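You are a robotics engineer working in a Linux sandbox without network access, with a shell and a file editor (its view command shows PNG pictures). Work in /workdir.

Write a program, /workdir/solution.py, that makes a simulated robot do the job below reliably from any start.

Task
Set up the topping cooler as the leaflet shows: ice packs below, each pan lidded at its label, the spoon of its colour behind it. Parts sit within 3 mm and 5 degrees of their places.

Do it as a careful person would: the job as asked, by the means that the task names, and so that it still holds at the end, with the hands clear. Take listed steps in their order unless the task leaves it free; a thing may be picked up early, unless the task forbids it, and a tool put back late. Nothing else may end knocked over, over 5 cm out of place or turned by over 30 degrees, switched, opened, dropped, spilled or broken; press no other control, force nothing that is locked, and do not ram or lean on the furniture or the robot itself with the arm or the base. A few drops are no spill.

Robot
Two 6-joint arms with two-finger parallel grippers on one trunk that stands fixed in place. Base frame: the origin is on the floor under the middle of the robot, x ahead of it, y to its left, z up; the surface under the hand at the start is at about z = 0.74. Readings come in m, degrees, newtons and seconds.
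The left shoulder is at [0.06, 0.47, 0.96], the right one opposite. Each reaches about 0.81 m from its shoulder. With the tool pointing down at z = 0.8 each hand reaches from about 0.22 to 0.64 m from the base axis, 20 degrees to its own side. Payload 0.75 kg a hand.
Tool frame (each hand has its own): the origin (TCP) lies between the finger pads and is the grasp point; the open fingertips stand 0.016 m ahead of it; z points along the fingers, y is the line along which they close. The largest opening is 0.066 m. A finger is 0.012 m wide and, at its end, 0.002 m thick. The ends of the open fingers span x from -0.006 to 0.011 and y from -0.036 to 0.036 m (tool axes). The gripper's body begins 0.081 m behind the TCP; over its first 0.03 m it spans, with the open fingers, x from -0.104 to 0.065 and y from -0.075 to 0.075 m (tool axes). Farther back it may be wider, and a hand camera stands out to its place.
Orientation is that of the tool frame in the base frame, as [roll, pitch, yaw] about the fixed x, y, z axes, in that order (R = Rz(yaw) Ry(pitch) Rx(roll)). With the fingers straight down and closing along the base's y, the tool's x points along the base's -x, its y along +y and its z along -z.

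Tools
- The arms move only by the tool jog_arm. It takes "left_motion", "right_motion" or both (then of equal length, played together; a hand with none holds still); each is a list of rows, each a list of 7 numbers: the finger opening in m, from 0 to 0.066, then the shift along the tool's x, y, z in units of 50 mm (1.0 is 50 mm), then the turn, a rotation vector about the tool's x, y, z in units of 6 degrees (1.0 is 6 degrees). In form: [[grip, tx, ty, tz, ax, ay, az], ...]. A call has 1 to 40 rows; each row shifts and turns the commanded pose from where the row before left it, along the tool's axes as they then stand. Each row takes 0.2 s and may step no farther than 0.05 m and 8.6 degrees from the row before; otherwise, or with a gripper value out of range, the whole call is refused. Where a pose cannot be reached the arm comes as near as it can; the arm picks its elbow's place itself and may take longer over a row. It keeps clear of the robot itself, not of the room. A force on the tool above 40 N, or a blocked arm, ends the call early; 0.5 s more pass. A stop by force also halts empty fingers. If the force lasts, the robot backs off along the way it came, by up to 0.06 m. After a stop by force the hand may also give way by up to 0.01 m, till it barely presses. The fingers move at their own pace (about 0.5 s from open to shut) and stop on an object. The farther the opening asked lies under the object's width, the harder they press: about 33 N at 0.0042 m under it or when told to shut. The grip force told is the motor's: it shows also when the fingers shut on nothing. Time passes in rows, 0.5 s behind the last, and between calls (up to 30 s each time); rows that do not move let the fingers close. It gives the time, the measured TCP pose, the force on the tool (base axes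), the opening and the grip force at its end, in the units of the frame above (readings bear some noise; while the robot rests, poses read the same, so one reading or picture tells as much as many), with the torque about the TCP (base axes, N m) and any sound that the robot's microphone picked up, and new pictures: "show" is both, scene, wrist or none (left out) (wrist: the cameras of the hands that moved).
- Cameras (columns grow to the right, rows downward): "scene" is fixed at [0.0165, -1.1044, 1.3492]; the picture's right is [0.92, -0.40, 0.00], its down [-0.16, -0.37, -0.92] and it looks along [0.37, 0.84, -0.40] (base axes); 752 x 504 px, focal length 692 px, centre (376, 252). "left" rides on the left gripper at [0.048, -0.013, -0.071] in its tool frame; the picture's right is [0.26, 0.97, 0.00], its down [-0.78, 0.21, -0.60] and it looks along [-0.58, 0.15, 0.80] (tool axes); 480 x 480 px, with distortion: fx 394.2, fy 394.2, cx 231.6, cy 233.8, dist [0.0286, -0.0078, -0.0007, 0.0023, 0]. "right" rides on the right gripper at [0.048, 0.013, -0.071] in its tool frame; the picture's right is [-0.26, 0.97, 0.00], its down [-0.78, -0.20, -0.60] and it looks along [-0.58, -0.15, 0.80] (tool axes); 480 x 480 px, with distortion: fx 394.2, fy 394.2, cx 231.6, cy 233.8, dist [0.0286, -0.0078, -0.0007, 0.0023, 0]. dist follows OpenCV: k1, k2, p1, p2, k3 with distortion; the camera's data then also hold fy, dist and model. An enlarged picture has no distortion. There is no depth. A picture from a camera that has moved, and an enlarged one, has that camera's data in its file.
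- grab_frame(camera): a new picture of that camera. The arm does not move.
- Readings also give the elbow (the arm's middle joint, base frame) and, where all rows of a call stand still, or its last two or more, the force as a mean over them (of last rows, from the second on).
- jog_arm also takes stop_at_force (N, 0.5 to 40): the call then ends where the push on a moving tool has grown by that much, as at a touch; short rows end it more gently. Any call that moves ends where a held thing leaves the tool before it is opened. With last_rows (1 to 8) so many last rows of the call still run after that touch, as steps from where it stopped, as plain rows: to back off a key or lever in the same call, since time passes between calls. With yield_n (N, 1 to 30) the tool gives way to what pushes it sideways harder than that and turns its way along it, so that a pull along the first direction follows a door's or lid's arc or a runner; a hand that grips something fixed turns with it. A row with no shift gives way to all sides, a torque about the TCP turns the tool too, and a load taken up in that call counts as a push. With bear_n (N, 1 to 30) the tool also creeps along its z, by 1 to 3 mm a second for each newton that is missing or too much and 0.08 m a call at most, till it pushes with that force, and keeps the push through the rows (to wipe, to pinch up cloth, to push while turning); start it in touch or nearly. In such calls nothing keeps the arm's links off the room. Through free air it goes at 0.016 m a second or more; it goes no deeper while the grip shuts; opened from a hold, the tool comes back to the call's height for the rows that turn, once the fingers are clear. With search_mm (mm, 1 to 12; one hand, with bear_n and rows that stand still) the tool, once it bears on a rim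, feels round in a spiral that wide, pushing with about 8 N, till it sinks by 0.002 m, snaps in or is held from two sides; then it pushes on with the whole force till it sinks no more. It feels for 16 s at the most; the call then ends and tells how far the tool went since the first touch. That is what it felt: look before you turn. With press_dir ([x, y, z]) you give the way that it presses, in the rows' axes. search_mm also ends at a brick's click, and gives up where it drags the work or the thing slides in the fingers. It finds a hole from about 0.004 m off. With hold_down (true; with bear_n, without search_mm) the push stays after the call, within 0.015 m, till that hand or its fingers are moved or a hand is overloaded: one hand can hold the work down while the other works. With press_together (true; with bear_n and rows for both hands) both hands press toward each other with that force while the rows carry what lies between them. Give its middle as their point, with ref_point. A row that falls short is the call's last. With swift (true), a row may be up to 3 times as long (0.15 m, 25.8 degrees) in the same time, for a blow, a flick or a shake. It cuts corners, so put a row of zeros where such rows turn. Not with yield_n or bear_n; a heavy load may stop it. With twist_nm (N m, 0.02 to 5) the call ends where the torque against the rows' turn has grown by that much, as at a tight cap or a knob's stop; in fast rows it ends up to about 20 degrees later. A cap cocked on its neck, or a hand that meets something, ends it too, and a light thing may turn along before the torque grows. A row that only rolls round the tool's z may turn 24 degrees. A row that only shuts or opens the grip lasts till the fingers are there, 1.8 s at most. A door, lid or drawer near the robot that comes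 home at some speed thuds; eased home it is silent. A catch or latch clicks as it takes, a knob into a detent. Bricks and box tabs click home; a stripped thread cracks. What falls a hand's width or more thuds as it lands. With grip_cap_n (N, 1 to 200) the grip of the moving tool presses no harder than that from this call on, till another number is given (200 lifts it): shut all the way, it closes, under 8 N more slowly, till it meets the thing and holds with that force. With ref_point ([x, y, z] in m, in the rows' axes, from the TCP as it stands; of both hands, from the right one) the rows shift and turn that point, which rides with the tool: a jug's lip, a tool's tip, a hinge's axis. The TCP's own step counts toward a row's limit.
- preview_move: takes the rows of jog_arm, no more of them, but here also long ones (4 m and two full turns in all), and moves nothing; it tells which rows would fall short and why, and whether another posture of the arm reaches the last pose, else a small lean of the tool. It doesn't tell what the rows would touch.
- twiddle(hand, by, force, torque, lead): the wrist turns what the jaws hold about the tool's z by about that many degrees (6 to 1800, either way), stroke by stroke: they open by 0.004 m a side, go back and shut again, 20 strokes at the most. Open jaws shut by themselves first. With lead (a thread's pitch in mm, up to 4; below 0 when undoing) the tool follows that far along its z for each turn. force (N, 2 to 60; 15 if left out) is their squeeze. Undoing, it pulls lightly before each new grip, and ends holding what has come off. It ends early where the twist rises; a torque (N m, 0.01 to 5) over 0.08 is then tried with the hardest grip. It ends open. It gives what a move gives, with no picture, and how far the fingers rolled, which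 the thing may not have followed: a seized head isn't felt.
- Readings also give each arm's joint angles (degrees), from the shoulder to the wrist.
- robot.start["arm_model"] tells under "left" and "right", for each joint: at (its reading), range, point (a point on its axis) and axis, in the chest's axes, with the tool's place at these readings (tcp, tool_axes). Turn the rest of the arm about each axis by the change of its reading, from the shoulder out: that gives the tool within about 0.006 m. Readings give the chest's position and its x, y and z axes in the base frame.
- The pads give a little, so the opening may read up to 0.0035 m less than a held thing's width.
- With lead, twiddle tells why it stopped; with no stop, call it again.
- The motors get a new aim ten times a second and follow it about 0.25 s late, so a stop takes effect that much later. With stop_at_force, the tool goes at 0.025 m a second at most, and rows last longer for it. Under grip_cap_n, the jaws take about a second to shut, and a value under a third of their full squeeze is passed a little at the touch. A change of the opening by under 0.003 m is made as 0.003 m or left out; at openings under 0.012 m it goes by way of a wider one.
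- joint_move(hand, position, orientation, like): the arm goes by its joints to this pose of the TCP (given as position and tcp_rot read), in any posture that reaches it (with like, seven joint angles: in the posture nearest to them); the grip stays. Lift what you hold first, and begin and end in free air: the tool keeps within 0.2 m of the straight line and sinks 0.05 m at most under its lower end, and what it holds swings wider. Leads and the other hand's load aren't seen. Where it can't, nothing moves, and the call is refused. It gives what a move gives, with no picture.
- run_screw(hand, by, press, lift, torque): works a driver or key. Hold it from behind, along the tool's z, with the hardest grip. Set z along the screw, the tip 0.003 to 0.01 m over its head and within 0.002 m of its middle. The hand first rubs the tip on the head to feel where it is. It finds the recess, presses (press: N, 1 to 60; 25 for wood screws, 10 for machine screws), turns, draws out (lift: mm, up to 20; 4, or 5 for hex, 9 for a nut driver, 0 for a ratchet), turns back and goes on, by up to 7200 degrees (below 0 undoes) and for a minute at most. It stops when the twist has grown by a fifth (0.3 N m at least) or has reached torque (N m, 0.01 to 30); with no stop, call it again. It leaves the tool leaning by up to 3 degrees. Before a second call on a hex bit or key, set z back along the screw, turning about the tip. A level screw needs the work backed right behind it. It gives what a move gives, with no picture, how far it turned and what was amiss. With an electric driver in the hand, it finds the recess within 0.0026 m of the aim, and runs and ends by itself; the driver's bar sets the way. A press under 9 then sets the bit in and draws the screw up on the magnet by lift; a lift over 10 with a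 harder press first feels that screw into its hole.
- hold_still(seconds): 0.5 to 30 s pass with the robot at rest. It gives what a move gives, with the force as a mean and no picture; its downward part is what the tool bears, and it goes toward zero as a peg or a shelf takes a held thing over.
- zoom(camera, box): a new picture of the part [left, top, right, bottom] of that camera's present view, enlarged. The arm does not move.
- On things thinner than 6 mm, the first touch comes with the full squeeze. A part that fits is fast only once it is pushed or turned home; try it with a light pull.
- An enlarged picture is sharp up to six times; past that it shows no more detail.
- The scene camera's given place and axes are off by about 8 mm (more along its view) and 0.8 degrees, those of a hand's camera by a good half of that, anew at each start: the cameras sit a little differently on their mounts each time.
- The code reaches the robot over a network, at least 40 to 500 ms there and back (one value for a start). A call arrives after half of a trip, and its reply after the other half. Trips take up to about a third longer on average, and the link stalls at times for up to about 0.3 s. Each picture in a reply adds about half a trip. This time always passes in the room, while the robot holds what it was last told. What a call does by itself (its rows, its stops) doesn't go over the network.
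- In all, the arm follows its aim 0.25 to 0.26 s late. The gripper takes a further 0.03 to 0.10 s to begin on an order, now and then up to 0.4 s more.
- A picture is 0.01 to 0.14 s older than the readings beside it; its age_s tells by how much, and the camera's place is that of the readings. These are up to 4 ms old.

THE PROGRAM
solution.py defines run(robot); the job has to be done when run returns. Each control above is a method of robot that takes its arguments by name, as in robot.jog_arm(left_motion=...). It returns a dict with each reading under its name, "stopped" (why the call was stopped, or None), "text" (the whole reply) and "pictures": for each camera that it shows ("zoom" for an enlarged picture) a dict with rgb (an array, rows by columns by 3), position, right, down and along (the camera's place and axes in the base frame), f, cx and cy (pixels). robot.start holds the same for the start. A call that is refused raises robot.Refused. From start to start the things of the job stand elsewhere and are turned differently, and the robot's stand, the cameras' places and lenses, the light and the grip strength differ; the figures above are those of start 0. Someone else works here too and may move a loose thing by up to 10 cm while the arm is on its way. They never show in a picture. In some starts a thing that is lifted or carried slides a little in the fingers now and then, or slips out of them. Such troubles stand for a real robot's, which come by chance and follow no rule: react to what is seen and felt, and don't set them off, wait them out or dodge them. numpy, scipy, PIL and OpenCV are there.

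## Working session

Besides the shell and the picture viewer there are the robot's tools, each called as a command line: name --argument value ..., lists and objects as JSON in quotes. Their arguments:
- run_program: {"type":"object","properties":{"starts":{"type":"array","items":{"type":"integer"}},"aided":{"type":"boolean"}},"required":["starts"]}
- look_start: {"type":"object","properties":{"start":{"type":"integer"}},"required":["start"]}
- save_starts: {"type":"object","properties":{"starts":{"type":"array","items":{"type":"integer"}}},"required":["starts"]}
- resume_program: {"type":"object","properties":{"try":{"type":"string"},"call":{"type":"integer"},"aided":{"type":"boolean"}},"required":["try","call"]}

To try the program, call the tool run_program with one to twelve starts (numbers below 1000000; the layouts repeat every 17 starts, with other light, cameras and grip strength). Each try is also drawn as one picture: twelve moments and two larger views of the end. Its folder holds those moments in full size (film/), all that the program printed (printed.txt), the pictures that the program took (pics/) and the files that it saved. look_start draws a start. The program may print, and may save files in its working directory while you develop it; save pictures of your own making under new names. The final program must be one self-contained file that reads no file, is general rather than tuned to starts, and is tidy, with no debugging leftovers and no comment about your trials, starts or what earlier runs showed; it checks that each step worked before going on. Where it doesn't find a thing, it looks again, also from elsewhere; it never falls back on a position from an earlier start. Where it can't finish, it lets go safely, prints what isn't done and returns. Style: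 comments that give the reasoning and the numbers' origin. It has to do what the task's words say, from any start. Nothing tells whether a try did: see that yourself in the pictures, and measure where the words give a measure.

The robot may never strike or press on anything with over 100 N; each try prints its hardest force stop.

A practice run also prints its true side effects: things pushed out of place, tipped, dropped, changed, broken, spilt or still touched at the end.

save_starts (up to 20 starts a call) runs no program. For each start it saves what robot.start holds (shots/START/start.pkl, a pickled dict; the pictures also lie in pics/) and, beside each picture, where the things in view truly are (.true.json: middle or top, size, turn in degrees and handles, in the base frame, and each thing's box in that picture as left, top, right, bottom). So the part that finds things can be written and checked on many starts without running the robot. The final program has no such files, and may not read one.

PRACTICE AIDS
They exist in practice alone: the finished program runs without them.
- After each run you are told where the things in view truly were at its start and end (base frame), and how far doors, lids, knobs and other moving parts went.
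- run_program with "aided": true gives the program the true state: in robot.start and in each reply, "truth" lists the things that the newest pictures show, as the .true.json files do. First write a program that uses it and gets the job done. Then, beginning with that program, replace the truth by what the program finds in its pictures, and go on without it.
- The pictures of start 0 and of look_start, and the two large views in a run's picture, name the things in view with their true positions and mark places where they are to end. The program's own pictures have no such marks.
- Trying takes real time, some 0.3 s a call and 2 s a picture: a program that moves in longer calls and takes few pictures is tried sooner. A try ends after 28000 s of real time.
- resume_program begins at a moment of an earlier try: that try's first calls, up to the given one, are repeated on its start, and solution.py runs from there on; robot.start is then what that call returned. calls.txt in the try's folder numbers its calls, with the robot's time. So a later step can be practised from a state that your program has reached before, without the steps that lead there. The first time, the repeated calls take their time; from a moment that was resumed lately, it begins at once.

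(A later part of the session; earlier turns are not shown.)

```bash
cd /workdir && cat src/p6_world.py
```

```text
# ---------------------------------------------------------------------------- the robot in its room

# The share of a thing's edges that has to be borne out; chance gives about 0.15, a true fit over 0.4.
SUPPORT = {'cooler': 0.3, 'leaflet': 0.25, 'frame': 0.35, 'stand': 0.35, 'lid': 0.3, 'ice pack': 0.27,
           'pan': 0.28, 'spoon': 0.3}


class Thing:
    """A thing whose pose is estimated relative to its holder: an arm, another thing, or none."""

    def __init__(self, kind, colour, estimate):
        self.kind, self.colour, self.estimate = kind, colour, estimate
        self.shape, self.holder = SHAPES[kind], None
        self.name = f'{colour} {kind}' if colour else kind

    def pose(self, readings=None):
        return self.holder.pose(readings) @ self.estimate.value if self.holder else self.estimate.value

    def unknowns(self):
        return [self.estimate] + (self.holder.unknowns() if self.holder else [])

    def in_hand(self):
        return isinstance(self.holder, Arm)


class World:
    """Both arms, the three cameras and the things: looking, clearance and moving."""

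    # The arms' pedestals.
    FIXED = np.array([[[-0.08, y - 0.1, 0.7], [0.17, y + 0.1, 0.9]] for y in (-0.47, 0.47)])

    def __init__(self, robot):
        self.robot, self.belief = robot, Belief()
        self.arms = {name: Arm(robot, self.belief, name) for name in ('left', 'right')}
        self.scene_picture = robot.start['pictures']['scene']
        self.scene = self.belief.new(camera_pose(self.scene_picture), sigmas(np.array([8, 8, 14]), 0.8))
        self.things = []
        self.counter_colour = dict.fromkeys(('scene', 'left', 'right'), np.log([170.0, 155, 130]))
        self.ceiling = 0.91     # till the things are found, all under this height counts as taken

    def other(self, arm):
        return self.arms['right' if arm.name == 'left' else 'left']

    def add(self, kind, colour, T, sigma):
        self.things.append(Thing(kind, colour, self.belief.new(T, sigma)))
        return self.things[-1]

    def hand_over(self, thing, holder, doubt, T=None):
        """Give a thing, where it is or at T, to a new holder."""
        T = thing.pose() if T is None else T
        if thing.in_hand():
            thing.holder.load = None
        thing.holder, thing.estimate.value = holder, inv(holder.pose()) @ T if holder else T
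        if thing.in_hand():
            holder.load = thing
        self.belief.forget(thing.estimate, doubt)

    # ---- looking

    def readings(self):
        return {name: Reading(arm.joints, arm.opening) for name, arm in self.arms.items()}

    def camera(self, name, readings=None):
        if name == 'scene':
            return self.scene.value
        arm = self.arms[name]
        return arm.pose(readings) @ arm.mount.value

    def picture(self, camera, centre=None, width=None):
        """A new picture; with centre and width, of that part of the room, enlarged."""
        lens = self.robot.start['pictures'][camera]
        full, reply = np.array(lens['rgb'].shape[1::-1]), None
        if centre is not None:
            p = apply(inv(self.camera(camera)), centre)
            half = full / 2 * max(lens['f'] * width / max(p[2], 0.02) / full[1], 1 / 6)
            if half[1] < 0.42 * full[1]:
                middle = np.clip(p[:2] / p[2] * lens['f'] + (lens['cx'], lens['cy']), half, full - half)
                reply = self.robot.zoom(camera=camera, box=[int(v) for v in (*(middle - half), *(middle + half))])
        picture = reply['pictures']['zoom'] if reply else self.robot.grab_frame(camera=camera)['pictures'][camera]
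        if camera in self.arms:     # an arm creeps after a move; the picture tells where it is now
            arm = self.arms[camera]
            arm.note_pose(camera_pose(picture) @ inv(arm.given_mount), arm.joints)
        return View(picture, camera, self.readings())

    def robot_depth(self, view):
        """For each pixel, how far away the robot's own body blocks the view."""
        if view.depth is not None:
            return view.depth
        back = inv(self.camera(view.camera, view.readings))
        depth = np.full(view.size[::-1], 9.0, np.float32)
        for name, arm in self.arms.items():
            joints, opening = view.readings[name]
            if name == view.camera:
                blocks = [apply(arm.tool(joints), b) for b in arm.finger_blocks(opening)]
            else:
                blocks = arm.blocks(arm.true_joints(joints), opening)
                blocks.append(corners(*self.FIXED[int(arm.side > 0)]))
            for block in blocks:
                points = apply(back, block).reshape(8, 3)
                if points[:, 2].min() < 0.01 < points[:, 2].max():
                    points = apply(back, skin(block, 10 * MM))
                points = points[points[:, 2] > 0.01]
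                if len(points) > 2:
                    hull = cv2.convexHull(np.clip(view.project(points), -9000, 9000).astype(np.int32))
                    layer = np.full_like(depth, 9.0)
                    cv2.fillConvexPoly(layer, hull, float(points[:, 2].min()))
                    np.minimum(depth, layer, out=depth)
        view.depth = cv2.erode(depth, np.ones((13, 13), np.uint8))
        return view.depth

    def visibility(self, view, thing=None):
        """A test for points (in the camera's axes): are they clear of the robot and the other things?"""
        depth, camera = self.robot_depth(view), self.camera(view.camera, view.readings)
        others = [(t.shape.boxes, inv(t.pose(view.readings)) @ camera) for t in self.things
                  if t is not thing and t.kind != 'leaflet']

        def visible(points):
            pixel = np.clip(view.project(points), 0, view.size - 1).astype(int)
            free = depth[pixel[:, 1], pixel[:, 0]] > points[:, 2]
            # Things rest on each other, so a sight line starts 3 mm in front of its point.
            start = points - unit(points) * 3 * MM
            for boxes, T in others:
                free &= ~behind_boxes(apply(T, start), T[:3, 3], boxes, 0.3 * MM)
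            return free
        return visible

    def relation(self, view, thing):
        """The thing's pose in the camera as a function, and the unknowns it depends on."""
        arm = self.arms.get(view.camera)
        unknowns = thing.unknowns() + ([arm.offset, arm.sway, arm.mount] if arm else [self.scene])
        return (lambda: inv(self.camera(view.camera, view.readings)) @ thing.pose(view.readings),
                list(dict.fromkeys(unknowns)))

    def take_in(self, view, thing, fit):
        self.belief.fuse(*self.relation(view, thing), fit.pose, fit.information)

    def fit(self, view, thing, learn=False):
        """Fit a thing where it is expected; with learn, a fit that holds goes into the estimate."""
        expected, cov = self.belief.expect(*self.relation(view, thing))
        fit = fit_edges(thing.shape, view, expected, cov, self.visibility(view, thing))
        if learn and fit and fit.support > SUPPORT[thing.kind]:
            self.take_in(view, thing, fit)
        return fit

    # ---- clearance

    def obstacles(self, ignore=(), extra=()):
        """(shape, inverse pose) of the things that stand about; extra adds (shape, pose) pairs."""
        standing = [(t.shape, t.pose()) for t in self.things if not t.in_hand() and t not in ignore]
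        return [(shape, inv(T)) for shape, T in [*standing, *extra]]

    def distances(self, points, obstacles, limit=0.04, floor=True):
        """Each point's distance from the obstacles and (with floor) the counter, up to the limit."""
        gap = np.minimum(points[:, 2] - (self.ceiling if floor else 0), limit)
        for shape, back in obstacles:
            local = points @ back[:3, :3].T + back[:3, 3]
            near = (np.abs(local - shape.middle) < shape.bounds[1] - shape.middle + limit).all(1)
            if near.any():
                gap[near] = np.minimum(gap[near], box_distance(local[near], shape.boxes))
        near = points[:, 0] < 0.17 + limit
        gap[near] = np.minimum(gap[near], box_distance(points[near], self.FIXED))
        return gap

    def keep_off(self, arm, postures=None):
        """A search tree of an arm's body, now or in those postures, for the other arm to keep off."""
        postures = [arm.true_joints()] if postures is None else postures
        points = [arm.body(q, OPEN)[0][::3] for q in postures]
        if arm.load:
            points += [apply(arm.fk(q) @ arm.load.estimate.value, arm.load.shape.skin) for q in postures]
        return cKDTree(np.concatenate(points))

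    def room(self, arm, q, obstacles, neighbour):
        """Free room round an arm and its load.  Between the arms 20 mm count as none."""
        points, margin = arm.body(q, arm.opening)
        if arm.load:
            carried = apply(arm.fk(q) @ arm.load.estimate.value, arm.load.shape.skin)
            points, margin = np.r_[points, carried], np.r_[margin, np.zeros(len(carried))]
        apart = neighbour.query(points[::3], distance_upper_bound=0.07)[0].min() - 0.02
        return min((self.distances(points, obstacles) - margin).min(), apart)

    # ---- moving

    def jog(self, arm, rows, **options):
        """Play rows.  A stop drops the command, which then has to be set anew in free air."""
        for first in range(0, len(rows), 40):
            motion = [[float(v) for v in row] for row in rows[first:first + 40]]
            reply = self.robot.jog_arm(**{arm.name + '_motion': motion}, **options)
            for each in self.arms.values():
                each.note(reply)
            if reply['stopped']:
                arm.command, arm.synced = arm.fk(arm.joints), False
                raise Trouble(f"the {arm.name} arm was stopped: {reply['stopped']}")
        return reply

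    def follow(self, arm, path):
        """Go through joint postures, one a row, and rest for a row at the last."""
        self.jog(arm, arm.rows_along([*path, path[-1]]))

    def slide(self, arm, T, step=0.01):
        """Move the tool straight to a pose close by."""
        q = arm.ik(T, arm.bend())
        path = None if q is None else self.line(arm, arm.true_joints(), q, step)
        if path is None:
            raise Trouble(f'the {arm.name} arm is at the end of its reach')
        self.follow(arm, path)
        return q

    def settle(self, arm, T, tolerance):
        """Slide to a pose in free air, and correct till fingertips and load are that close to it."""
        points = np.array([[0, -0.03, 0.016], [0, 0.03, 0.016]])
        if arm.load:
            points = apply(arm.load.estimate.value, arm.load.shape.corners)
        for _ in range(7):
            q = self.slide(arm, T)
            miss = np.linalg.norm((apply(arm.tool(), points) - apply(T, points)) * (1, 1, 0.6), axis=1).max()
            log('      settle', round(miss / MM, 1), ((q - arm.true_joints()) / DEG).round(2), arm.sense.astype(int))
            if miss < tolerance:
                break
            arm.learn(q, one_sided=True)
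        return miss

    def relax(self, arm):
        """Put each command in the middle of its joint's band: the arm stays, and presses on nothing."""
        arm.sense = np.zeros(6)
        self.follow(arm, [arm.true_joints()])

    def set_fingers(self, arm, opening, **options):
        arm.grip = float(np.clip(opening, 0, OPEN))
        self.jog(arm, arm.rows_to(arm.command) * 2, **options)

    def synchronise(self, arm):
        """Rows are relative to a command that is never told; a joint move sets it to a known one."""
        aim = arm.fk(arm.joints + arm.lag(arm.true_joints()) - arm.bias)
        turn = Rotation.from_matrix(aim[:3, :3]).as_euler('xyz', degrees=True)
        try:
            reply = self.robot.joint_move(hand=arm.name, position=aim[:3, 3].tolist(), orientation=turn.tolist())
        except self.robot.Refused:
            return
        arm.note(reply)
        arm.command, arm.synced, arm.bias = aim, True, np.zeros(6)

    @staticmethod
    def glide(arm, q0, q1, step=0.02):
        """Postures from q0 to q1, all joints turning evenly."""
        far = np.linalg.norm(arm.fk(q0)[:3, 3] - arm.fk(q1)[:3, 3])
        n = int(max(far / step, np.linalg.norm(q1 - q0) / (6 * DEG))) + 1
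        return list(np.linspace(q0, q1, n + 1)[1:])

    @staticmethod
    def line(arm, q0, q1, step=0.02):
        """Postures from q0 to q1 with the wrist on a straight line and the hand turning evenly,
        so that a level load stays level; None if the joints cannot do that."""
        A, B = arm.fk(q0), arm.fk(q1)
        turn = rotvec(B[:3, :3] @ A[:3, :3].T)
        w0, w1 = arm.wrist(A), arm.wrist(B)
        for way in (turn, turn - 2 * np.pi * unit(turn)):
            far = max(np.linalg.norm(w1 - w0), np.linalg.norm(B[:3, 3] - A[:3, 3]))
            n = int(max(far / step, np.linalg.norm(way) / (5 * DEG), np.abs(q1 - q0).max() / (5 * DEG))) + 1
            path = [q0]
            for t in np.arange(1, n + 1) / n:
                R = rot(way * t) @ A[:3, :3]
                q = arm.ik(pose(arm.shoulder + w0 + (w1 - w0) * t + arm.HAND * R[:, 2], R), np.sign(q0[4]))
                if q is None or np.abs(q - path[-1]).max() > 25 * DEG or not arm.allowed(q, 3 * DEG):
                    break
                path.append(q)
            else:
                if np.abs(path[-1] - q1).max() < DEG:
                    return path[1:]
        return None

    def route(self, arm, goal, start=None, obstacles=None):
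        """A clear path to a posture: the lowest of straight, up and over, or round by the front."""
        start = arm.true_joints() if start is None else start
        obstacles = self.obstacles() if obstacles is None else obstacles
        neighbour = self.keep_off(self.other(arm))
        ends = [(arm.fk(q), self.room(arm, q, obstacles, neighbour)) for q in (start, goal)]

        def clear(q):
            # The arm strays by up to 15 mm on the way; near the ends it is slow and may be closer.
            here = arm.fk(q)[:3, 3]
            needed = min(0.018, *[gap - 1.5 * MM + 0.12 * np.linalg.norm(here - T[:3, 3]) for T, gap in ends])
            return self.room(arm, q, obstacles, neighbour) > needed

        def raised(q, height, back):
            T = arm.fk(q)
            w = arm.wrist(T) + UP * max(height - T[2, 3], 0)
            level = np.linalg.norm(w[:2])
            fits = np.sqrt(max(max(0.585, np.linalg.norm(arm.wrist(T))) ** 2 - w[2] ** 2, 0.01))
            w[:2] *= max(min(level - back, fits), min(level, 0.25)) / level
            return arm.ik(shifted(T, w - arm.wrist(T)), np.sign(q[4]))

        low, high = sorted(T[2, 3] for T, _ in ends)
        heights = [high + h for h in (0, 0.025, 0.05, 0.08, 0.12, 0.17, 0.24)]
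        options = sorted(itertools.product([low] + heights, (0, 0.07, 0.15, 0.25), (0, 0.07, 0.15, 0.25)),
                         key=lambda o: 3 * o[0] + o[1] + o[2])

        def join(a, b):
            path = self.line(arm, a, b) if arm.load else None
            return path if path or (arm.load and arm.load.kind == 'pan') else self.glide(arm, a, b)

        for height, back0, back1 in options:
            stops = [start, raised(start, height, 0), raised(start, height, back0),
                     raised(goal, height, back1), raised(goal, height, 0), goal]
            if any(q is None or not arm.allowed(q, 3 * DEG) for q in stops[1:-1]):
                continue
            legs = [join(a, b) for a, b in zip(stops, stops[1:]) if np.abs(a - b).max() > 0.01 * DEG]
            if any(leg is None for leg in legs):
                continue
            path = [q for leg in legs for q in leg + leg[-1:]] or [goal]    # a pause keeps a corner sharp
            if all(clear(q) for k in (0, 2, 1, 3) for q in path[k::4]):
                return path
        return None

    def try_travel(self, arm, goal):
        path = self.route(arm, goal)
        if path is not None:
            self.follow(arm, path)
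            log('      travel', arm.name, len(path), (goal / DEG).round(), ((goal - arm.true_joints()) / DEG).round(2))
            if np.abs(arm.true_joints() - goal).max() > 8 * DEG:
                raise Trouble(f'the {arm.name} arm came to another posture than planned')
            arm.learn(goal, one_sided=False)
        return path is not None

    def travel(self, arm, goal):
        if not self.try_travel(arm, goal):
            raise Trouble(f'no clear way for the {arm.name} arm')

    def home(self, arm):
        """Park an arm high at its own side, where it neither hides nor hinders anything."""
        parked = arm.ik(pose((0.3, 0.44 * arm.side, 1.15), lean(0, 10 * DEG)), 1)
        if np.abs(parked - arm.true_joints()).max() > 10 * DEG:
            self.travel(arm, parked)
        if not arm.synced:
            self.synchronise(arm)

    @staticmethod
    def aim(arm, target, heading, tilt, distance):
        """The tool pose from which the hand camera sees the target between the fingers."""
        R, mount = lean(heading, tilt), arm.mount.value
        sight = R @ mount[:3, :3] @ unit((0, -0.1, 1))
        return pose(np.asarray(target) - sight * distance - R @ mount[:3, 3], R)
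```

```bash
cd /workdir && cat src/p7_search.py src/p8_plan.py
```

```text
# ---------------------------------------------------------------------------- finding things

COLOURS = ('red', 'blue', 'brown')
LYING = pose((-65 * MM, 0, 5 * MM), rot_y(np.pi / 2))       # a spoon on its back, from its spot on the counter
# For each kind: its colour class (None: its own colour) and the mean height of what has that colour, mm.
LOOKS = {'cooler': ('dark', 36), 'leaflet': ('pale', 3), 'frame': ('pale', 10), 'stand': ('pale', 30),
         'lid': ('pale', 9), 'ice pack': ('cyan', 12), 'pan': (None, 48), 'spoon': (None, 6)}
CELL = 3 * MM
MAP = np.stack(np.meshgrid(np.arange(0.19, 0.96, CELL), np.arange(-0.66, 0.66, CELL), [TABLE]), -1)[:, :, 0]


def colour_classes(world, view):
    """Masks of the picture's colours.  They are taken relative to the counter's beige, which
    cancels exposure and colour cast; white and grey things are then 0.15 to 0.4 less warm."""
    if view.classes is None:
        spots = apply(inv(world.camera(view.camera, view.readings)), MAP[::3, ::3].reshape(-1, 3))
        seen = np.log(view.colours(view.project(spots)[None])[0] + 8)[view.inside(spots)]
        warm, red = seen[:, 0] - seen[:, 2], seen[:, 0] - seen[:, 1]
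        beige = seen[(warm > 0.13) & (warm < 0.55) & (red < 0.75 * warm) & (seen.mean(1) > np.log(85))]
        if len(beige) > 60:
            world.counter_colour[view.camera] = np.median(beige, 0)
        r, g, b = np.moveaxis(np.log(np.maximum(view.image, 0) + 8) - world.counter_colour[view.camera], 2, 0)
        light, warm, red = (r + g + b) / 3, r - b, r - g
        grey = (warm < -0.13) & (warm > -0.43)
        cyan = (warm < -0.43) & (red < 0.5 * warm) & (light > -0.7)
        view.classes = {'bare': (np.abs(warm) < 0.11) & (np.abs(red) < 0.05) & (light > -0.7),
                        'pale': grey & (light > -0.5), 'dark': grey & (light < -0.25), 'cyan': cyan,
                        'blue': (warm < -0.43) & ~cyan, 'red': red > 0.45,
                        'brown': (red > 0.06) & (red < 0.45) & (light < -0.25)}
    return view.classes


def colour_at(world, views, points, thing=None):
    """For each colour class, its share among the sightings of these points; None if there are few."""
    votes = []
    for view in views:
        p = apply(inv(world.camera(view.camera, view.readings)), points)
        p = p[view.inside(p)]
        u, v = view.project(p[world.visibility(view, thing)(p)]).round().astype(int).T
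        votes.append([mask[v, u] for mask in colour_classes(world, view).values()])
    votes = np.concatenate(votes, 1)
    return dict(zip(views[0].classes, votes.mean(1))) if votes.shape[1] > len(points) / 4 else None


def colour_map(world, views, thing):
    """A plan of the counter: 1 where the thing's colour shows, -1 where another does, 0 where
    the robot or a known thing is in the way."""
    name, height = LOOKS[thing.kind]
    total, count = np.zeros((2, *MAP.shape[:2]), np.float32)
    for view in views:
        back = inv(world.camera(view.camera, view.readings))
        free = (world.robot_depth(view) > 8).astype(np.float32)
        for other in world.things:
            for box in other.shape.boxes if other is not thing else ():
                points = apply(back @ other.pose(view.readings), corners(*box)).reshape(8, 3)
                if points[:, 2].min() > 0.01:
                    cv2.fillConvexPoly(free, cv2.convexHull(view.project(points).round().astype(np.int32)), 0)
        points = apply(back, MAP + UP * height * MM)
        pixel = view.project(points)
        # A view counts by how steeply it looks down, which is how true its plan is.
        weight = view.inside(points) * view.colours(pixel, free) * (unit(points) @ back[:3, 2]) ** 4
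        total += weight * view.colours(pixel, colour_classes(world, view)[name or thing.colour] * np.float32(2) - 1)
        count += weight
    return total / np.maximum(count, 0.02)


def candidates(world, views, thing, count):
    """The poses on the counter at which the thing's footprint fits its colour best."""
    plan = colour_map(world, views, thing)
    rest = LYING if thing.kind == 'spoon' else np.eye(4)
    boxes = thing.shape.boxes
    if thing.kind == 'leaflet':     # only its foot lies in the counter's plane
        boxes = [np.array([boxes[0, 0], boxes[0, 1] * (-0.7, 1, 1)])]
    # The cooler and the leaflet face the robot; the parts but the spoons look the same from both ends.
    span = {'cooler': 40, 'leaflet': 40, 'spoon': 180}.get(thing.kind, 90)
    yaws, half = np.arange(-span, span, 5) * DEG, int(thing.shape.size / 2 / CELL) + 7
    scores = []
    for yaw in yaws:
        inner = np.zeros((2 * half + 1, 2 * half + 1), np.float32)
        for box in boxes:
            outline = apply(pose(rotation=rot_z(yaw)) @ rest, corners(*box)).reshape(8, 3)[:, :2] / CELL + half
            cv2.fillConvexPoly(inner, cv2.convexHull((outline * 8).round().astype(np.int32)), 1, shift=3)
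        ring = cv2.dilate(inner, cv2.getStructuringElement(cv2.MORPH_ELLIPSE, (11, 11))) - inner
        scores.append(cv2.filter2D(plan, -1, inner / inner.sum() - 0.7 * ring / ring.sum(),
                                   borderType=cv2.BORDER_CONSTANT))
    best, turn = np.max(scores, 0), np.argmax(scores, 0)
    found = []
    least = max(0.6, 0.7 * best.max())      # a perfect match gives 1.7, a plain area of the colour 0.3
    while len(found) < count and best.max() > least:
        cell = np.unravel_index(best.argmax(), best.shape)
        found.append((float(best[cell]), on_table(*MAP[cell][:2], yaws[turn[cell]]) @ rest))
        best[np.linalg.norm(MAP - MAP[cell], axis=2) < 0.045] = 0
    return found


def standing(mm, degrees):
    """The doubt about a thing that rests on the counter, whose height and level are known well."""
    return sigmas(np.array([mm, mm, 1.2]), np.array([0.2, 0.2, degrees]))


def trespasses(world, thing):
    """Does the thing, as now estimated, lie deep inside another?  Then the fit has slid onto that one."""
    middle = apply(thing.pose(), thing.shape.boxes.mean(1))
    return any((box_distance(apply(back, middle), shape.boxes) < -1.5 * MM).mean() > 0.3
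               for shape, back in world.obstacles([thing]))


def locate(world, views, thing, guesses):
    """Try (pose, doubt) guesses for a thing against the pictures' edges, and keep the best one.

    False, with nothing changed, if none is borne out.
    """
    before, best, outcome = world.belief.snapshot(), SUPPORT[thing.kind] + 0.05, None
    for T, doubt in guesses:
        thing.estimate.value = T
        # Doubts are given in level axes, also for a spoon that lies.
        world.belief.forget(thing.estimate, doubt, pose(rotation=T[:3, :3].T))
        fits = [(world.fit(view, thing), view) for view in views]
        fits = sorted([f for f in fits if f[0]], key=lambda f: -f[0].support * f[0].count)
        if fits:
            world.take_in(fits[0][1], thing, fits[0][0])
            # The other views are now judged strictly, against what the first one has found.
            again = [fits[0][0]] + [world.fit(view, thing, learn=True) for _, view in fits[1:4]]
            counts, supports = np.array([(f.count, f.support) for f in again if f]).T
            score = counts @ supports / (counts.sum() + 5)
            log('   ', thing.name, T[:3, 3].round(3), round(score, 2), counts, supports.round(2))
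            if score > best and not trespasses(world, thing):
                best, outcome = score, world.belief.snapshot()
        world.belief.restore(before)
    world.belief.restore(outcome or before)
    return outcome is not None


def search(world, views, thing):
    """Find a thing anywhere on the counter."""
    found = candidates(world, views, thing, 5 if thing.kind == 'stand' else 3)
    log('  ', thing.name, [round(score, 2) for score, _ in found])
    doubt = standing(15, 4) if thing.kind in ('cooler', 'leaflet') else standing(6, 5)
    return locate(world, views, thing, [(T, doubt) for _, T in found])


# ---------------------------------------------------------------------------- the first look round

# Places (m), headings and tilts (degrees) of the left hand that together show its half of the counter.
SURVEY = ((0.30, 0.38, 1.08, -5, -8), (0.47, 0.34, 1.03, -10, -8), (0.36, 0.16, 1.02, -25, -10),
          (0.28, 0.18, 1.05, 5, -14))


def look_round(world, arm, shift=0.0):
    """Pictures of an arm's half of the counter; shift moves all viewpoints outward."""
    views = []
    for x, y, z, heading, tilt in SURVEY:
        turn = lean((heading + 200 * shift) * arm.side * DEG, tilt * DEG)
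        q = arm.reach(pose((x - shift / 2, (y + shift) * arm.side, z), turn), 1)
        if q is not None and world.try_travel(arm, q):
            views.append(world.picture(arm.name))
    return views


def calibrate_mount(world, arm, views):
    """Find the camera's true place on the hand from the fingers' outlines.  In the mean of several
    pictures the room blurs away, also where it is as dark as the fingers."""
    mean = copy.copy(views[0])
    mean.image = np.mean([view.image for view in views], 0)
    relation = (lambda: inv(arm.mount.value)), [arm.mount]
    fit = fit_edges(draw_fingers(mean.readings[arm.name].opening), mean, *world.belief.expect(*relation),
                    lambda points: np.ones(len(points), bool))
    if fit is None or fit.support < 0.5:
        raise Trouble(f'the {arm.name} fingers do not show in their camera')
    world.belief.fuse(*relation, fit.pose, fit.information)


def look_at_cooler(world, arm, cooler, count=6):
    """Pictures of the cooler from postures as unlike as can be, so that each joint's offset shows."""
    obstacles, neighbour = world.obstacles(), world.keep_off(world.other(arm))
    options = []
    for heading, tilt, distance in itertools.product(range(0, 360, 15), range(-60, 61, 10), (0.27, 0.34)):
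        T = world.aim(arm, cooler.pose()[:3, 3] + UP * 0.05, heading * DEG, tilt * DEG, distance)
        q = arm.reach(T, 1)
        if (q is not None and (T @ arm.mount.value)[2, 2] < -0.5 and abs(q[3]) < 120 * DEG
                and abs(q[5]) < 150 * DEG and world.room(arm, q, obstacles, neighbour) > 0.02):
            options.append(q)
    chosen, views = [arm.true_joints()], []
    for _ in range(min(count, len(options))):
        chosen.append(max(options, key=lambda q: np.linalg.norm((q - chosen) * (2, 2, 2, 1, 1.5, 0.7), axis=1).min()))
    for q in sorted(chosen[1:], key=lambda q: q[5]):
        if world.try_travel(arm, q):
            views.append(world.picture(arm.name))
    return views


def calibrate_arms(world, cooler, views, ignorant):
    """Find the joints' offsets from all pictures of the cooler.

    A first fit, made with degrees of doubt, may settle on the wrong one of two close edges.  So
    there are three rounds, each from the last one's result with less doubt, the best fits first.
    """
    unknowns = [cooler.estimate] + [arm.offset for arm in world.arms.values()]
    doubts = [standing(15, 3), Arm.OFFSET, Arm.OFFSET]
    for share in (1, 0.4, 0.2):
        values = [unknown.value for unknown in unknowns]
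        world.belief.restore(ignorant)
        for unknown, value, doubt in zip(unknowns, values, doubts):
            unknown.value = value
            world.belief.forget(unknown, np.maximum(doubt * share, np.minimum(doubt, standing(2, 0.5))))
        cooler.estimate.value = on_table(*values[0][:2, 3], yaw_of(values[0]))
        for view in views:
            view.depth = None
        fits = [(world.fit(view, cooler), view) for view in views]
        supports = []
        for _, view in sorted([f for f in fits if f[0] and f[0].count > 100], key=lambda f: -f[0].support):
            for arm in world.arms.values():
                arm.unsettle(0)
            fit = world.fit(view, cooler, learn=True)
            supports.append(fit.support if fit else 0)
        log('  calibration', np.round(supports, 2), *[(arm.offset.value / DEG).round(2) for arm in world.arms.values()])
    for arm in world.arms.values():
        arm.unsettle(0)
    if len(supports) < 6 or np.median(supports) < SUPPORT['cooler'] + 0.08:
        raise Trouble('the pictures of the cooler do not agree, so the arms cannot be calibrated')


# ---------------------------------------------------------------------------- planning

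# tool: its pose in the thing's frame; width: of what it grips; opening: to come and go with.
Grip = namedtuple('Grip', 'tool width opening cost')
# A way to have the fingers on a thing that is at a pose.
Stance = namedtuple('Stance', 'cost arm grip thing joints')
HALF_TURN = pose(rotation=rot_z(np.pi))
SLACK = 8 * MM                  # how much the fingers open to let go
LOOK, NEAR = 0.055, 0.024       # heights over a grip for the first and the last look


def make_grips(x, y, z, heading, width, opening, cost=0.0, tilts=range(-60, 61, 10)):
    """Grips with the fingertips' lowest corner at (x, y, z) mm, in all tilts and from both ends."""
    grips = []
    for turn, tilt in itertools.product((0, 180), tilts):
        R = lean((heading + turn) * DEG, tilt * DEG)
        tip = np.array([x, y, z + 5 * abs(np.sin(tilt * DEG))])     # the tips are 10 mm wide
        grips.append(Grip(pose((tip - R @ (2.25, 0, 16)) * MM, R), width * MM, opening * MM, cost))
    return grips


def askew(grip):
    """A grip turned or rolled about the fingertips: the last resort, as the part then shifts in it."""
    tip, level = apply(grip.tool, (0, 0, 16 * MM)), np.cross(grip.tool[:3, 1], UP)
    for roll, yaw in itertools.product((0, 8, -8), (0, 12, -12, 24, -24)):
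        turn = pose(tip + UP * abs(roll) * DEG * grip.opening / 2, rot_z(yaw * DEG) @ rot(level * roll * DEG))
        yield grip._replace(tool=turn @ pose(-tip) @ grip.tool, cost=grip.cost + abs(roll) / 3 + abs(yaw) / 6)


# Grips cost more the farther they are from a part's middle, as it may then turn in the fingers.
GRIPS = {
    # The tips stay 3 mm over the cooler's ribs.
    'ice pack': [g for x in range(-36, 37, 12) for g in make_grips(x, 0, 9, 0, 54, 66, (x / 20) ** 2)],
    # By a cross bar; an end bar or a rail serves only to fetch a frame that lies far away.
    'frame': [g for x in (-39.5, 39.5) for y in (-36, -24, -12, 0, 12, 24, 36)
              for g in make_grips(x, y, 3.5, 90, 28.2, 42, (y / 24) ** 2)]
             + [g for y in (-58.2, 58.2) for g in make_grips(0, y, 3.5, 0, 13.6, 30, 4)],
    # By the collar, with the tips 8 mm over the frame.
    'pan': [g for x in (-14, 0, 14) for g in make_grips(x, 0, 42, 0, 58, 66, (x / 14) ** 2)],
    # By the knob's sides or ends.
    'lid': [g for x in (-6, 0, 6) for g in make_grips(x, 0, 13.5, 0, 14, 34, (x / 12) ** 2)]
           + make_grips(0, 0, 13.5, 90, 32, 50, 1.5),
    # By the handle's end, the tips ending at its axis so that it can also be laid on the counter.
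    'spoon': [g for z in (112, 100) for g in make_grips(0, 0, z, 0, 12, 30, (112 - z) / 12, range(-70, 71, 10))],
}
# Heights over its seat, mm, at which a part is still free: for a look, and just over its guides.
ENTRY = {'ice pack': (66, 10), 'frame': (34, 17), 'pan': (52, 37), 'lid': (26, 9), 'spoon': (78, 63)}


def releases(kind, seat):
    """(pose, cost) at which a part may be let go so that it ends on its seat, cheapest first.

    Far seats are out of reach unless the hand is higher, or leans farther toward the robot, than
    a square grip allows.  So an ice pack may be set down on one edge or corner, and a spoon may be
    turned a little in its slot and left to slide the last of the way.
    """
    found = [(seat, 0), (seat @ HALF_TURN, 0)]
    if kind == 'spoon':
        found = [(shifted(seat @ pose(rotation=rot_z(yaw * DEG)), UP * high * MM), high / 10 + abs(yaw) / 2)
                 for high in (0, 12, 24) for yaw in (0, 6, -6, 12, -12)]
    if kind == 'ice pack':
        found = []
        for roll, pitch in itertools.product((0, 4, -4, 8, -8), (0, 5, -5, 10, -10, 15, -15)):
            corner = pose(np.array([np.sign(pitch) * 48.5, -np.sign(roll) * 23, 4]) * MM)   # inside its rounding
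            T = seat @ corner @ pose(rotation=rot((roll * DEG, 0, 0)) @ rot_y(pitch * DEG)) @ inv(corner)
            found += [(T @ turn, abs(roll) / 2 + abs(pitch) / 3) for turn in (np.eye(4), HALF_TURN)]
    return sorted(found, key=lambda f: f[1])


def strain(arm, q):
    """What speaks against a posture: a stretched arm is limp, a straight wrist unsteady, a joint
    near its end leaves no room to correct, and a camera that looks level sees little."""
    read = (q - arm.offset.value) / DEG
    spare = np.minimum(read - arm.LOW / DEG, arm.HIGH / DEG - read)
    T = arm.fk(q)
    return (max(55 - read[2], 0) ** 2 / 250 + max(30 - abs(read[4]), 0) ** 2 / 200
            + (np.maximum(12 - spare[3:], 0) ** 2).sum() / 100 + 3 * (1 + T[2, 2])
            + 2 * (1 + (T @ arm.mount.value)[2, 2]) + 0.5 * (q[4] < 0))


class Planner:
    """Chooses hand, grip and, if no one grip serves for taking and placing, a spot in between."""

    def __init__(self, world, thing):
        self.world, self.thing = world, thing
        self.obstacles = world.obstacles([thing])
        self.rests = (LYING, LYING @ HALF_TURN) if thing.kind == 'spoon' else (np.eye(4),)
        self.grips = [(arm, grip) for arm in world.arms.values() for grip in GRIPS[thing.kind]]

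    def stances(self, T, grips, rise, extra=0.0):
        """The reachable stances at a pose of the thing, cheapest first; clearance is not yet checked."""
        found = []
        for arm, grip in grips:
            tool = T @ grip.tool
            if tool[2, 2] > -0.3 or np.linalg.norm(arm.wrist(tool)) > 0.6:
                continue
            for bend in (1, -1):
                q = arm.reach(tool, bend)
                above = None if q is None else arm.reach(shifted(tool, UP * rise), bend)
                if above is not None and np.abs(above - q).max() < 60 * DEG:
                    found.append(Stance(extra + (strain(arm, q) + strain(arm, above)) / 2, arm, grip, T, q))
        return sorted(found, key=lambda s: s.cost + s.grip.cost)

    def cleared(self, stance, taking):
        """The stance with the cost of narrow gaps added, or None if the hand would touch something."""
        grip = stance.grip
        points, margin = stance.arm.body(stance.joints, grip.opening if taking else min(grip.width + SLACK, OPEN))
        gap = self.world.distances(points, self.obstacles, 0.015)
        if self.thing.in_hand():
            gap += 2 * MM       # the margins were for the errors of taking, which are known by now
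        else:                   # the open fingers are close to the thing itself by design
            gap = np.minimum(gap, self.world.distances(points, [(self.thing.shape, inv(stance.thing))]) + 1.5 * MM)
        gap -= margin
        tips, rest = gap[margin < 0.2 * MM].min(), gap[margin >= 0.2 * MM].min()
        if min(tips, rest) < 0.4 * MM:
            return None
        return stance._replace(cost=stance.cost + (max(2.5 * MM - tips, 0) + max(4 * MM - rest, 0)) / (2 * MM))

    def best(self, stances, taking, count=200):
        return list(itertools.islice(filter(None, (self.cleared(s, taking) for s in stances)), count))

    def pair(self, takes, gives):
        """The cheapest (cost, take, give) with one hand and grip.  A pan must stay level between them."""
        pairs = [(a.cost + b.cost + a.grip.cost + np.abs(a.joints - b.joints).max() / 4, a, b)
                 for a in takes for b in gives if a.arm is b.arm and a.grip is b.grip]
        for cost, a, b in sorted(pairs, key=lambda p: p[0]):
            if self.thing.kind != 'pan' or self.world.line(a.arm, a.joints, b.joints):
                return cost, a, b
        return None

    def spots(self):
        """Free poses on the counter in front of the robot, with 20 mm all round."""
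        for y, x in itertools.product((0, 0.06, -0.06, 0.12, -0.12, 0.2, -0.2, 0.3, -0.3, 0.4), (0.3, 0.35, 0.4, 0.46)):
            for yaw, rest in itertools.product(range(0, 360, 30), self.rests):
                T = on_table(x, y, yaw * DEG) @ rest
                points = apply(T, self.thing.shape.skin)
                # The counter's near edge is at x = 0.15 to 0.2.
                if points[:, 0].min() > 0.23 and self.world.distances(points, self.obstacles, floor=False).min() > 0.02:
                    yield T

    def plan(self, targets, impatience=0.0):
        """The next (take, give, final): straight to one of the (pose, cost) targets, or to a spot."""
        entry = ENTRY[self.thing.kind][0] * MM
        takes, gives = self.best(self.stances(self.thing.pose(), self.grips, LOOK), True), []
        if not takes:
            grips = [(arm, turned) for arm, grip in self.grips for turned in askew(grip)]
            takes = self.best(self.stances(self.thing.pose(), grips, LOOK), True)
        for T, cost in targets:
            if cost < min([s.cost + s.grip.cost for s in gives], default=np.inf):
                gives += self.best(self.stances(T, self.grips, entry, cost), False)
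        if not takes or not gives:
            raise Trouble(f"no hand can {'place' if takes else 'take'} the {self.thing.name}")
        direct = self.pair(takes, gives)
        bound, best = (direct[0] - 5 - impatience, (*direct[1:], True)) if direct else (np.inf, None)
        takes, gives = (self.varied(stances) for stances in (takes, gives))
        least = min([s.cost + s.grip.cost for s in gives], default=np.inf)
        floor = least + min([s.cost + s.grip.cost for s in takes], default=np.inf)
        for T in self.spots():
            if bound < floor + 2.5:     # no two legs can be much cheaper
                break
            first = self.leg(takes, T, False)
            if first and first[0] + least < bound:
                # If no second leg exists, a spot near the middle at least brings the part within reach.
                second = self.leg(gives, T, True)
                cost = first[0] + (second[0] if second else 50 + 50 * abs(T[1, 3]))
                if cost < bound:
                    bound, best = cost, (*first[1:], False)
        if best is None:
            raise Trouble(f'there is no free spot to change the grip on the {self.thing.name}')
        log('  plan', self.thing.name, round(bound, 1), direct and round(direct[0], 1))
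        return best

    def varied(self, stances):
        """The best few for each hand, of those whose grip also suits the thing at rest on the counter."""
        def steep(s):
            return min((rest @ s.grip.tool)[2, 2] for rest in self.rests)

        ranked = sorted([s for s in stances if steep(s) < -0.6], key=lambda s: s.cost + s.grip.cost + 3 * steep(s))
        return [s for name in ('left', 'right') for s in [s for s in ranked if s.arm.name == name][:10]]

    def leg(self, known, T, leaving):
        """The cheapest leg between one of the known stances and the thing at T."""
        grips = list({(s.arm.name, id(s.grip)): (s.arm, s.grip) for s in known}.values())
        there = self.best(self.stances(T, grips, LOOK), leaving, 4)
        return self.pair(there, known) if leaving else self.pair(known, there)

    def revise(self, grip, targets, rise):
        """Stances, best first, to put the thing at one of the targets as it truly lies in the fingers."""
        arm = self.thing.holder
        held = [(arm, grip._replace(tool=inv(self.thing.estimate.value)))]
        found = [s for T, cost in targets for s in self.best(self.stances(T, held, rise, cost), False)]
        return sorted(found, key=lambda s: s.cost + np.abs(s.joints - arm.true_joints()).max() / 4)
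```

```bash
cd /workdir && cat src/p9a_hands.py src/p9b_job.py
```

```text
# ---------------------------------------------------------------------------- taking and placing

# How a part may lie off its grip, along and about the tool's axes: the flat pads square it up, but
# it can swing about the line between them.
GRIPPED = sigmas(np.array([1.5, 1, 1.5]), np.array([1.2, 3, 1.2]))
PRESS = 5 * MM      # a command this far under a seat presses with about 1.5 N


def measure(world, view, thing, doubt):
    """Measure a thing afresh, granting it that doubt (about the TCP if it is held, else in level
    axes).  False, with nothing changed, if it does not show there."""
    before = world.belief.snapshot()
    about = inv(thing.estimate.value) if thing.in_hand() else pose(rotation=thing.pose()[:3, :3].T)
    world.belief.forget(thing.estimate, doubt, about, keep=1)
    old = thing.estimate.value
    fit = world.fit(view, thing, learn=True)
    seen = fit is not None and fit.support > SUPPORT[thing.kind]
    log('    see', view.camera, thing.name, fit and (fit.count, round(fit.support, 2)), (between(old, thing.estimate.value) / sigmas(1, 1)).round(1))
    if not seen:
        world.belief.restore(before)
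    return seen


def apart(A, B):
    """Distance and angle between two poses."""
    step = between(A, B)
    return np.linalg.norm(step[:3]), np.linalg.norm(step[3:])


def look_at_part(world, arm, thing, share):
    """Measure a part that is not held, after what it stands in."""
    view = world.picture(arm.name)
    if thing.holder is None:
        return measure(world, view, thing, standing(3, 3) * share)
    measure(world, view, thing.holder, standing(2, 1) * share)
    return measure(world, view, thing, sigmas(1.5, 2) * share)


def take(world, thing, stance):
    """Pick a part up.  False, with the hand over its place, if it is not where the plan had it."""
    arm, grip = stance.arm, stance.grip

    def over(height):
        return shifted(thing.pose() @ grip.tool, UP * height)

    world.home(world.other(arm))
    world.set_fingers(arm, grip.opening)
    world.travel(arm, arm.ik(over(LOOK), np.sign(stance.joints[4])))
    if not look_at_part(world, arm, thing, 1):
        raise Lost(f'the {thing.name} is not where it was')
    distance, angle = apart(stance.thing, thing.pose())
    if distance > 6 * MM or angle > 6 * DEG:
        return False
    world.settle(arm, over(NEAR), 2 * MM)
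    if not look_at_part(world, arm, thing, 0.4):
        world.slide(arm, over(LOOK))
        raise Lost(f'the {thing.name} is not where it was')
    world.settle(arm, over(NEAR / 2), 1.5 * MM)
    world.settle(arm, over(0), 1.2 * MM)
    world.relax(arm)
    world.set_fingers(arm, 0)
    log('    gripped', round(arm.opening / MM, 1))
    # The pads give by up to 3.5 mm; a part that is gripped askew reads wider.
    if not grip.width - 6 * MM < arm.opening < (grip.width + grip.opening) / 2:
        let_go(world, arm, grip.opening)
        raise Lost(f'the fingers did not close on the {thing.name}')
    # The fingers have centred the part between them.
    tool = arm.tool()
    centring = tool[:3, 1] * ((tool[:3, 3] - over(0)[:3, 3]) @ tool[:3, 1])
    world.hand_over(thing, arm, sigmas(0.3, 0.3), shifted(thing.pose(), centring))
    lift = LOOK if stance.thing[2, 3] < TABLE + 8 * MM else max(LOOK, ENTRY[thing.kind][0] * MM)
    world.slide(arm, shifted(tool, UP * lift))
    measure(world, world.picture(arm.name), thing, GRIPPED)
    log('    in hand', (between(grip.tool, inv(thing.estimate.value)) / sigmas(1, 1)).round(1))
    return True


def let_go(world, arm, opening):
    """Open the fingers without pressing on anything, and rise clear."""
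    world.relax(arm)
    world.set_fingers(arm, opening)
    start = arm.tool()
    world.slide(arm, shifted(start, UP * NEAR), 6 * MM)
    world.slide(arm, shifted(start, UP * LOOK))


def look_at_seat(world, thing, cooler, share):
    """Measure a held part together with the cooler, so that the arm's errors cancel.  The part
    hides much from the hand's camera, so the scene camera helps."""
    for camera in (thing.holder.name, 'scene'):
        view = world.picture(camera, *((thing.pose()[:3, 3], 0.24) if camera == 'scene' else ()))
        measure(world, view, thing, GRIPPED * share * (camera != 'scene'))
        for landmark in [cooler] + [t for t in world.things if t.holder is cooler]:
            measure(world, view, landmark, np.zeros(6))


def put(world, thing, stance, cooler):
    """Set a held part down: in the cooler, or with None on the counter."""
    arm = thing.holder
    local = inv(cooler.pose()) @ stance.thing if cooler else None

    def goal():
        return cooler.pose() @ local if cooler else stance.thing

    def over(height):
        return shifted(goal(), UP * height) @ inv(thing.estimate.value)

    high, low = np.array(ENTRY[thing.kind] if cooler else (30, 8)) * MM
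    world.travel(arm, arm.ik(over(high), np.sign(stance.joints[4])))
    if cooler:
        look_at_seat(world, thing, cooler, 0.6)
        world.settle(arm, over((high + low) / 2), 2 * MM)
        world.settle(arm, over(low), 1.5 * MM)
        look_at_seat(world, thing, cooler, 0.2)
        world.settle(arm, over(low), 0.8 * MM)
    else:
        measure(world, world.picture(arm.name), thing, GRIPPED * 0.6)
        world.settle(arm, over(low), 2 * MM)
    world.slide(arm, over(-PRESS), 6 * MM)
    log('    pressed', (between(goal(), thing.pose()) / sigmas(1, 1)).round(1))
    if cooler:
        look_at_seat(world, thing, cooler, 0.6)
        log('    pressed', (between(goal(), thing.pose()) / sigmas(1, 1)).round(1))
    world.hand_over(thing, cooler, sigmas(0.5, 0.5))
    let_go(world, arm, stance.grip.width + SLACK)


# ---------------------------------------------------------------------------- the job

def match_colours(shares):
    """The order of the three colours that suits three sightings best; None if one is unclear."""
    if None in shares:
        return None
    order = max(itertools.permutations(COLOURS), key=lambda o: sum(s[c] for s, c in zip(shares, o)))
    return order if all(s[c] > 0.3 for s, c in zip(shares, order)) else None


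class Job:
    def __init__(self, robot):
        self.world = World(robot)
        self.cooler, self.views, self.steps = None, [], []

    # ---- getting to know the counter

    def look_again(self, attempt):
        """New pictures of the whole counter, from other places with each attempt."""
        self.views = []
        for arm in self.world.arms.values():
            self.world.home(self.world.other(arm))
            self.views += look_round(self.world, arm, (0, 0.06, -0.05)[attempt % 3])
            self.world.home(arm)

    def insist(self, what, find):
        """The result of find() on the pictures at hand, or else on new ones."""
        for attempt in (1, 2, None):
            found = find()
            if found:
                return found
            if attempt is None:
                raise Trouble(f'{what} cannot be found')
            self.look_again(attempt)

    def discover(self, kind, colour=None):
        thing = self.world.add(kind, colour, np.eye(4), sigmas(1, 1))
        self.insist(f'the {thing.name}', lambda: search(self.world, self.views, thing))
        return thing

    def survey(self):
        world = self.world
        self.look_again(0)
        for arm in world.arms.values():
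            calibrate_mount(world, arm, [v for v in self.views if v.camera == arm.name])
        self.cooler = cooler = world.add('cooler', None, np.eye(4), sigmas(1, 1))
        ignorant = world.belief.snapshot()
        # Till the arms are calibrated, their pictures disagree by centimetres.
        self.insist('the cooler', lambda: any(search(world, [v for v in self.views if v.camera == name], cooler)
                                              for name in world.arms))
        close = []
        for arm in world.arms.values():
            close += look_at_cooler(world, arm, cooler)
            world.home(arm)
        calibrate_arms(world, cooler, self.views + close, ignorant)
        for width in (0.7, 0.3):
            measure(world, world.picture('scene', cooler.pose()[:3, 3], width), cooler, np.zeros(6))

        self.discover('leaflet')
        frame = self.discover('frame')
        pans = {colour: self.discover('pan', colour) for colour in COLOURS}
        ice = [self.discover('ice pack') for _ in range(2)]
        stand = self.discover('stand')
        lids = [self.discover('lid') for _ in range(3)]
        spoons = self.find_spoons(stand)
        world.ceiling = TABLE

        # The coloured bands lie 12 mm over and under a label's middle.
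        places = (-PITCH, 0, PITCH)
        bands = [np.array([(-90.7, y + k, z) for k in range(-28, 29, 7) for z in (33, 57)]) * MM for y in places]
        labels = self.insist("the labels' colours", lambda: match_colours(
            [colour_at(world, self.views + close, apply(cooler.pose(), band)) for band in bands]))
        log('labels', labels)

        def seat(x, y, z, yaw=0):
            return pose(np.array([x, y, z]) * MM, rot_z(yaw * DEG))

        def nearest_first(things):
            return sorted(things, key=lambda t: t.pose()[0, 3])

        self.steps = ([(t, seat(WELL, y, FLOOR, 90)) for t, y in zip(nearest_first(ice), (-58, 58))]
                      + [(frame, seat(WELL, 0, LEDGE, 90))]
                      + [(pans[c], seat(WELL, y, LEDGE - 22)) for c, y in zip(labels, places)]
                      + [(t, seat(WELL, y, LEDGE + 32)) for t, y in zip(nearest_first(lids), places)]
                      + [(spoons[c], seat(SLOTS, y, FLOOR)) for c, y in zip(labels, places)])

    def find_spoons(self, stand):
        """The spoons stand in the three slots of their stand, 5 mm up, and lean back by 5 degrees."""
        world = self.world
        yaw = yaw_of(stand.pose())
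        if np.cos(yaw) < 0:     # the stand looks the same from both sides; the spoons face the robot
            world.hand_over(stand, None, standing(1, 0.5), stand.pose() @ HALF_TURN)
        slots = [stand.pose() @ pose(np.array([x - 1.7, 0, 5]) * MM, rot_y(5 * DEG)) for x in (-45, 0, 45)]
        handle = np.array([(0, y, z) for y in (-2, 0, 2) for z in range(60, 125, 6)]) * MM
        colours = self.insist("the spoons' colours", lambda: match_colours(
            [colour_at(world, self.views, apply(T, handle)) for T in slots]))
        log('spoons', colours)
        spoons = {colour: world.add('spoon', colour, T, sigmas(1, 1)) for colour, T in zip(colours, slots)}
        for spoon in spoons.values():
            world.hand_over(spoon, stand, sigmas(1, 1.5))
        return spoons

    # ---- one part

    def find_again(self, thing):
        world = self.world
        views = [world.picture(name) for name in world.arms]
        target = thing.holder if thing.holder and thing.holder.kind == 'stand' else thing
        if target is thing:
            world.hand_over(thing, None, sigmas(1, 1))
        if not search(world, views, target):
            self.look_again(0)
            self.insist(f'the {target.name}', lambda: search(world, self.views, target))

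    def error(self, thing, seat):
        """How far a part is from its seat."""
        return min((apart(self.cooler.pose() @ seat @ turn, thing.pose()) for turn in (np.eye(4), HALF_TURN)),
                   key=lambda e: e[1])

    def leg(self, thing, seat, impatience):
        """Take a part and put it on its seat or on a spot on the way there."""
        world = self.world
        grasp, give, final = Planner(world, thing).plan(releases(thing.kind, self.cooler.pose() @ seat), impatience)
        mark(self, thing, grasp, give, final)
        if not take(world, thing, grasp):
            return
        planner, arm = Planner(world, thing), grasp.arm
        stances = []
        if final:
            stances = planner.revise(grasp.grip, releases(thing.kind, self.cooler.pose() @ seat),
                                     ENTRY[thing.kind][0] * MM)
        else:
            stances = planner.revise(grasp.grip, [(give.thing, 0)], LOOK)
        if not stances:
            final = False
            stances = planner.revise(grasp.grip, [(T, 0) for T in planner.spots()], LOOK)
        if not stances:
            raise Trouble(f'there is no place for the {thing.name}')
        put(world, thing, stances[0], self.cooler if final else None)
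        if final:
            for share in (1.5,):
                look_at_part(world, arm, thing, share)
        else:
            world.hand_over(thing, None, standing(1, 1), stances[0].thing)
            look_at_part(world, arm, thing, 1)

    def bring(self, thing, seat):
        for attempt in range(8):
            try:
                self.leg(thing, seat, 3 * attempt)
            except Lost as trouble:
                print(f'{trouble}; looking for it')
                self.find_again(thing)
            distance, angle = self.error(thing, seat)
            log('  off seat', round(distance / MM, 1), round(angle / DEG, 1))
            if thing.holder is self.cooler and distance < 3 * MM and angle < 5 * DEG:
                return
        raise Trouble(f'the {thing.name} could not be seated')

    def work(self):
        while self.steps:
            self.bring(*self.steps[0])
            self.steps.pop(0)
        for arm in self.world.arms.values():
            self.world.home(arm)


def run(robot):
    job = Job(robot)
    try:
        job.survey()
        job.work()
    except (Trouble, robot.Refused) as trouble:
        print('Not finished:', trouble)
```

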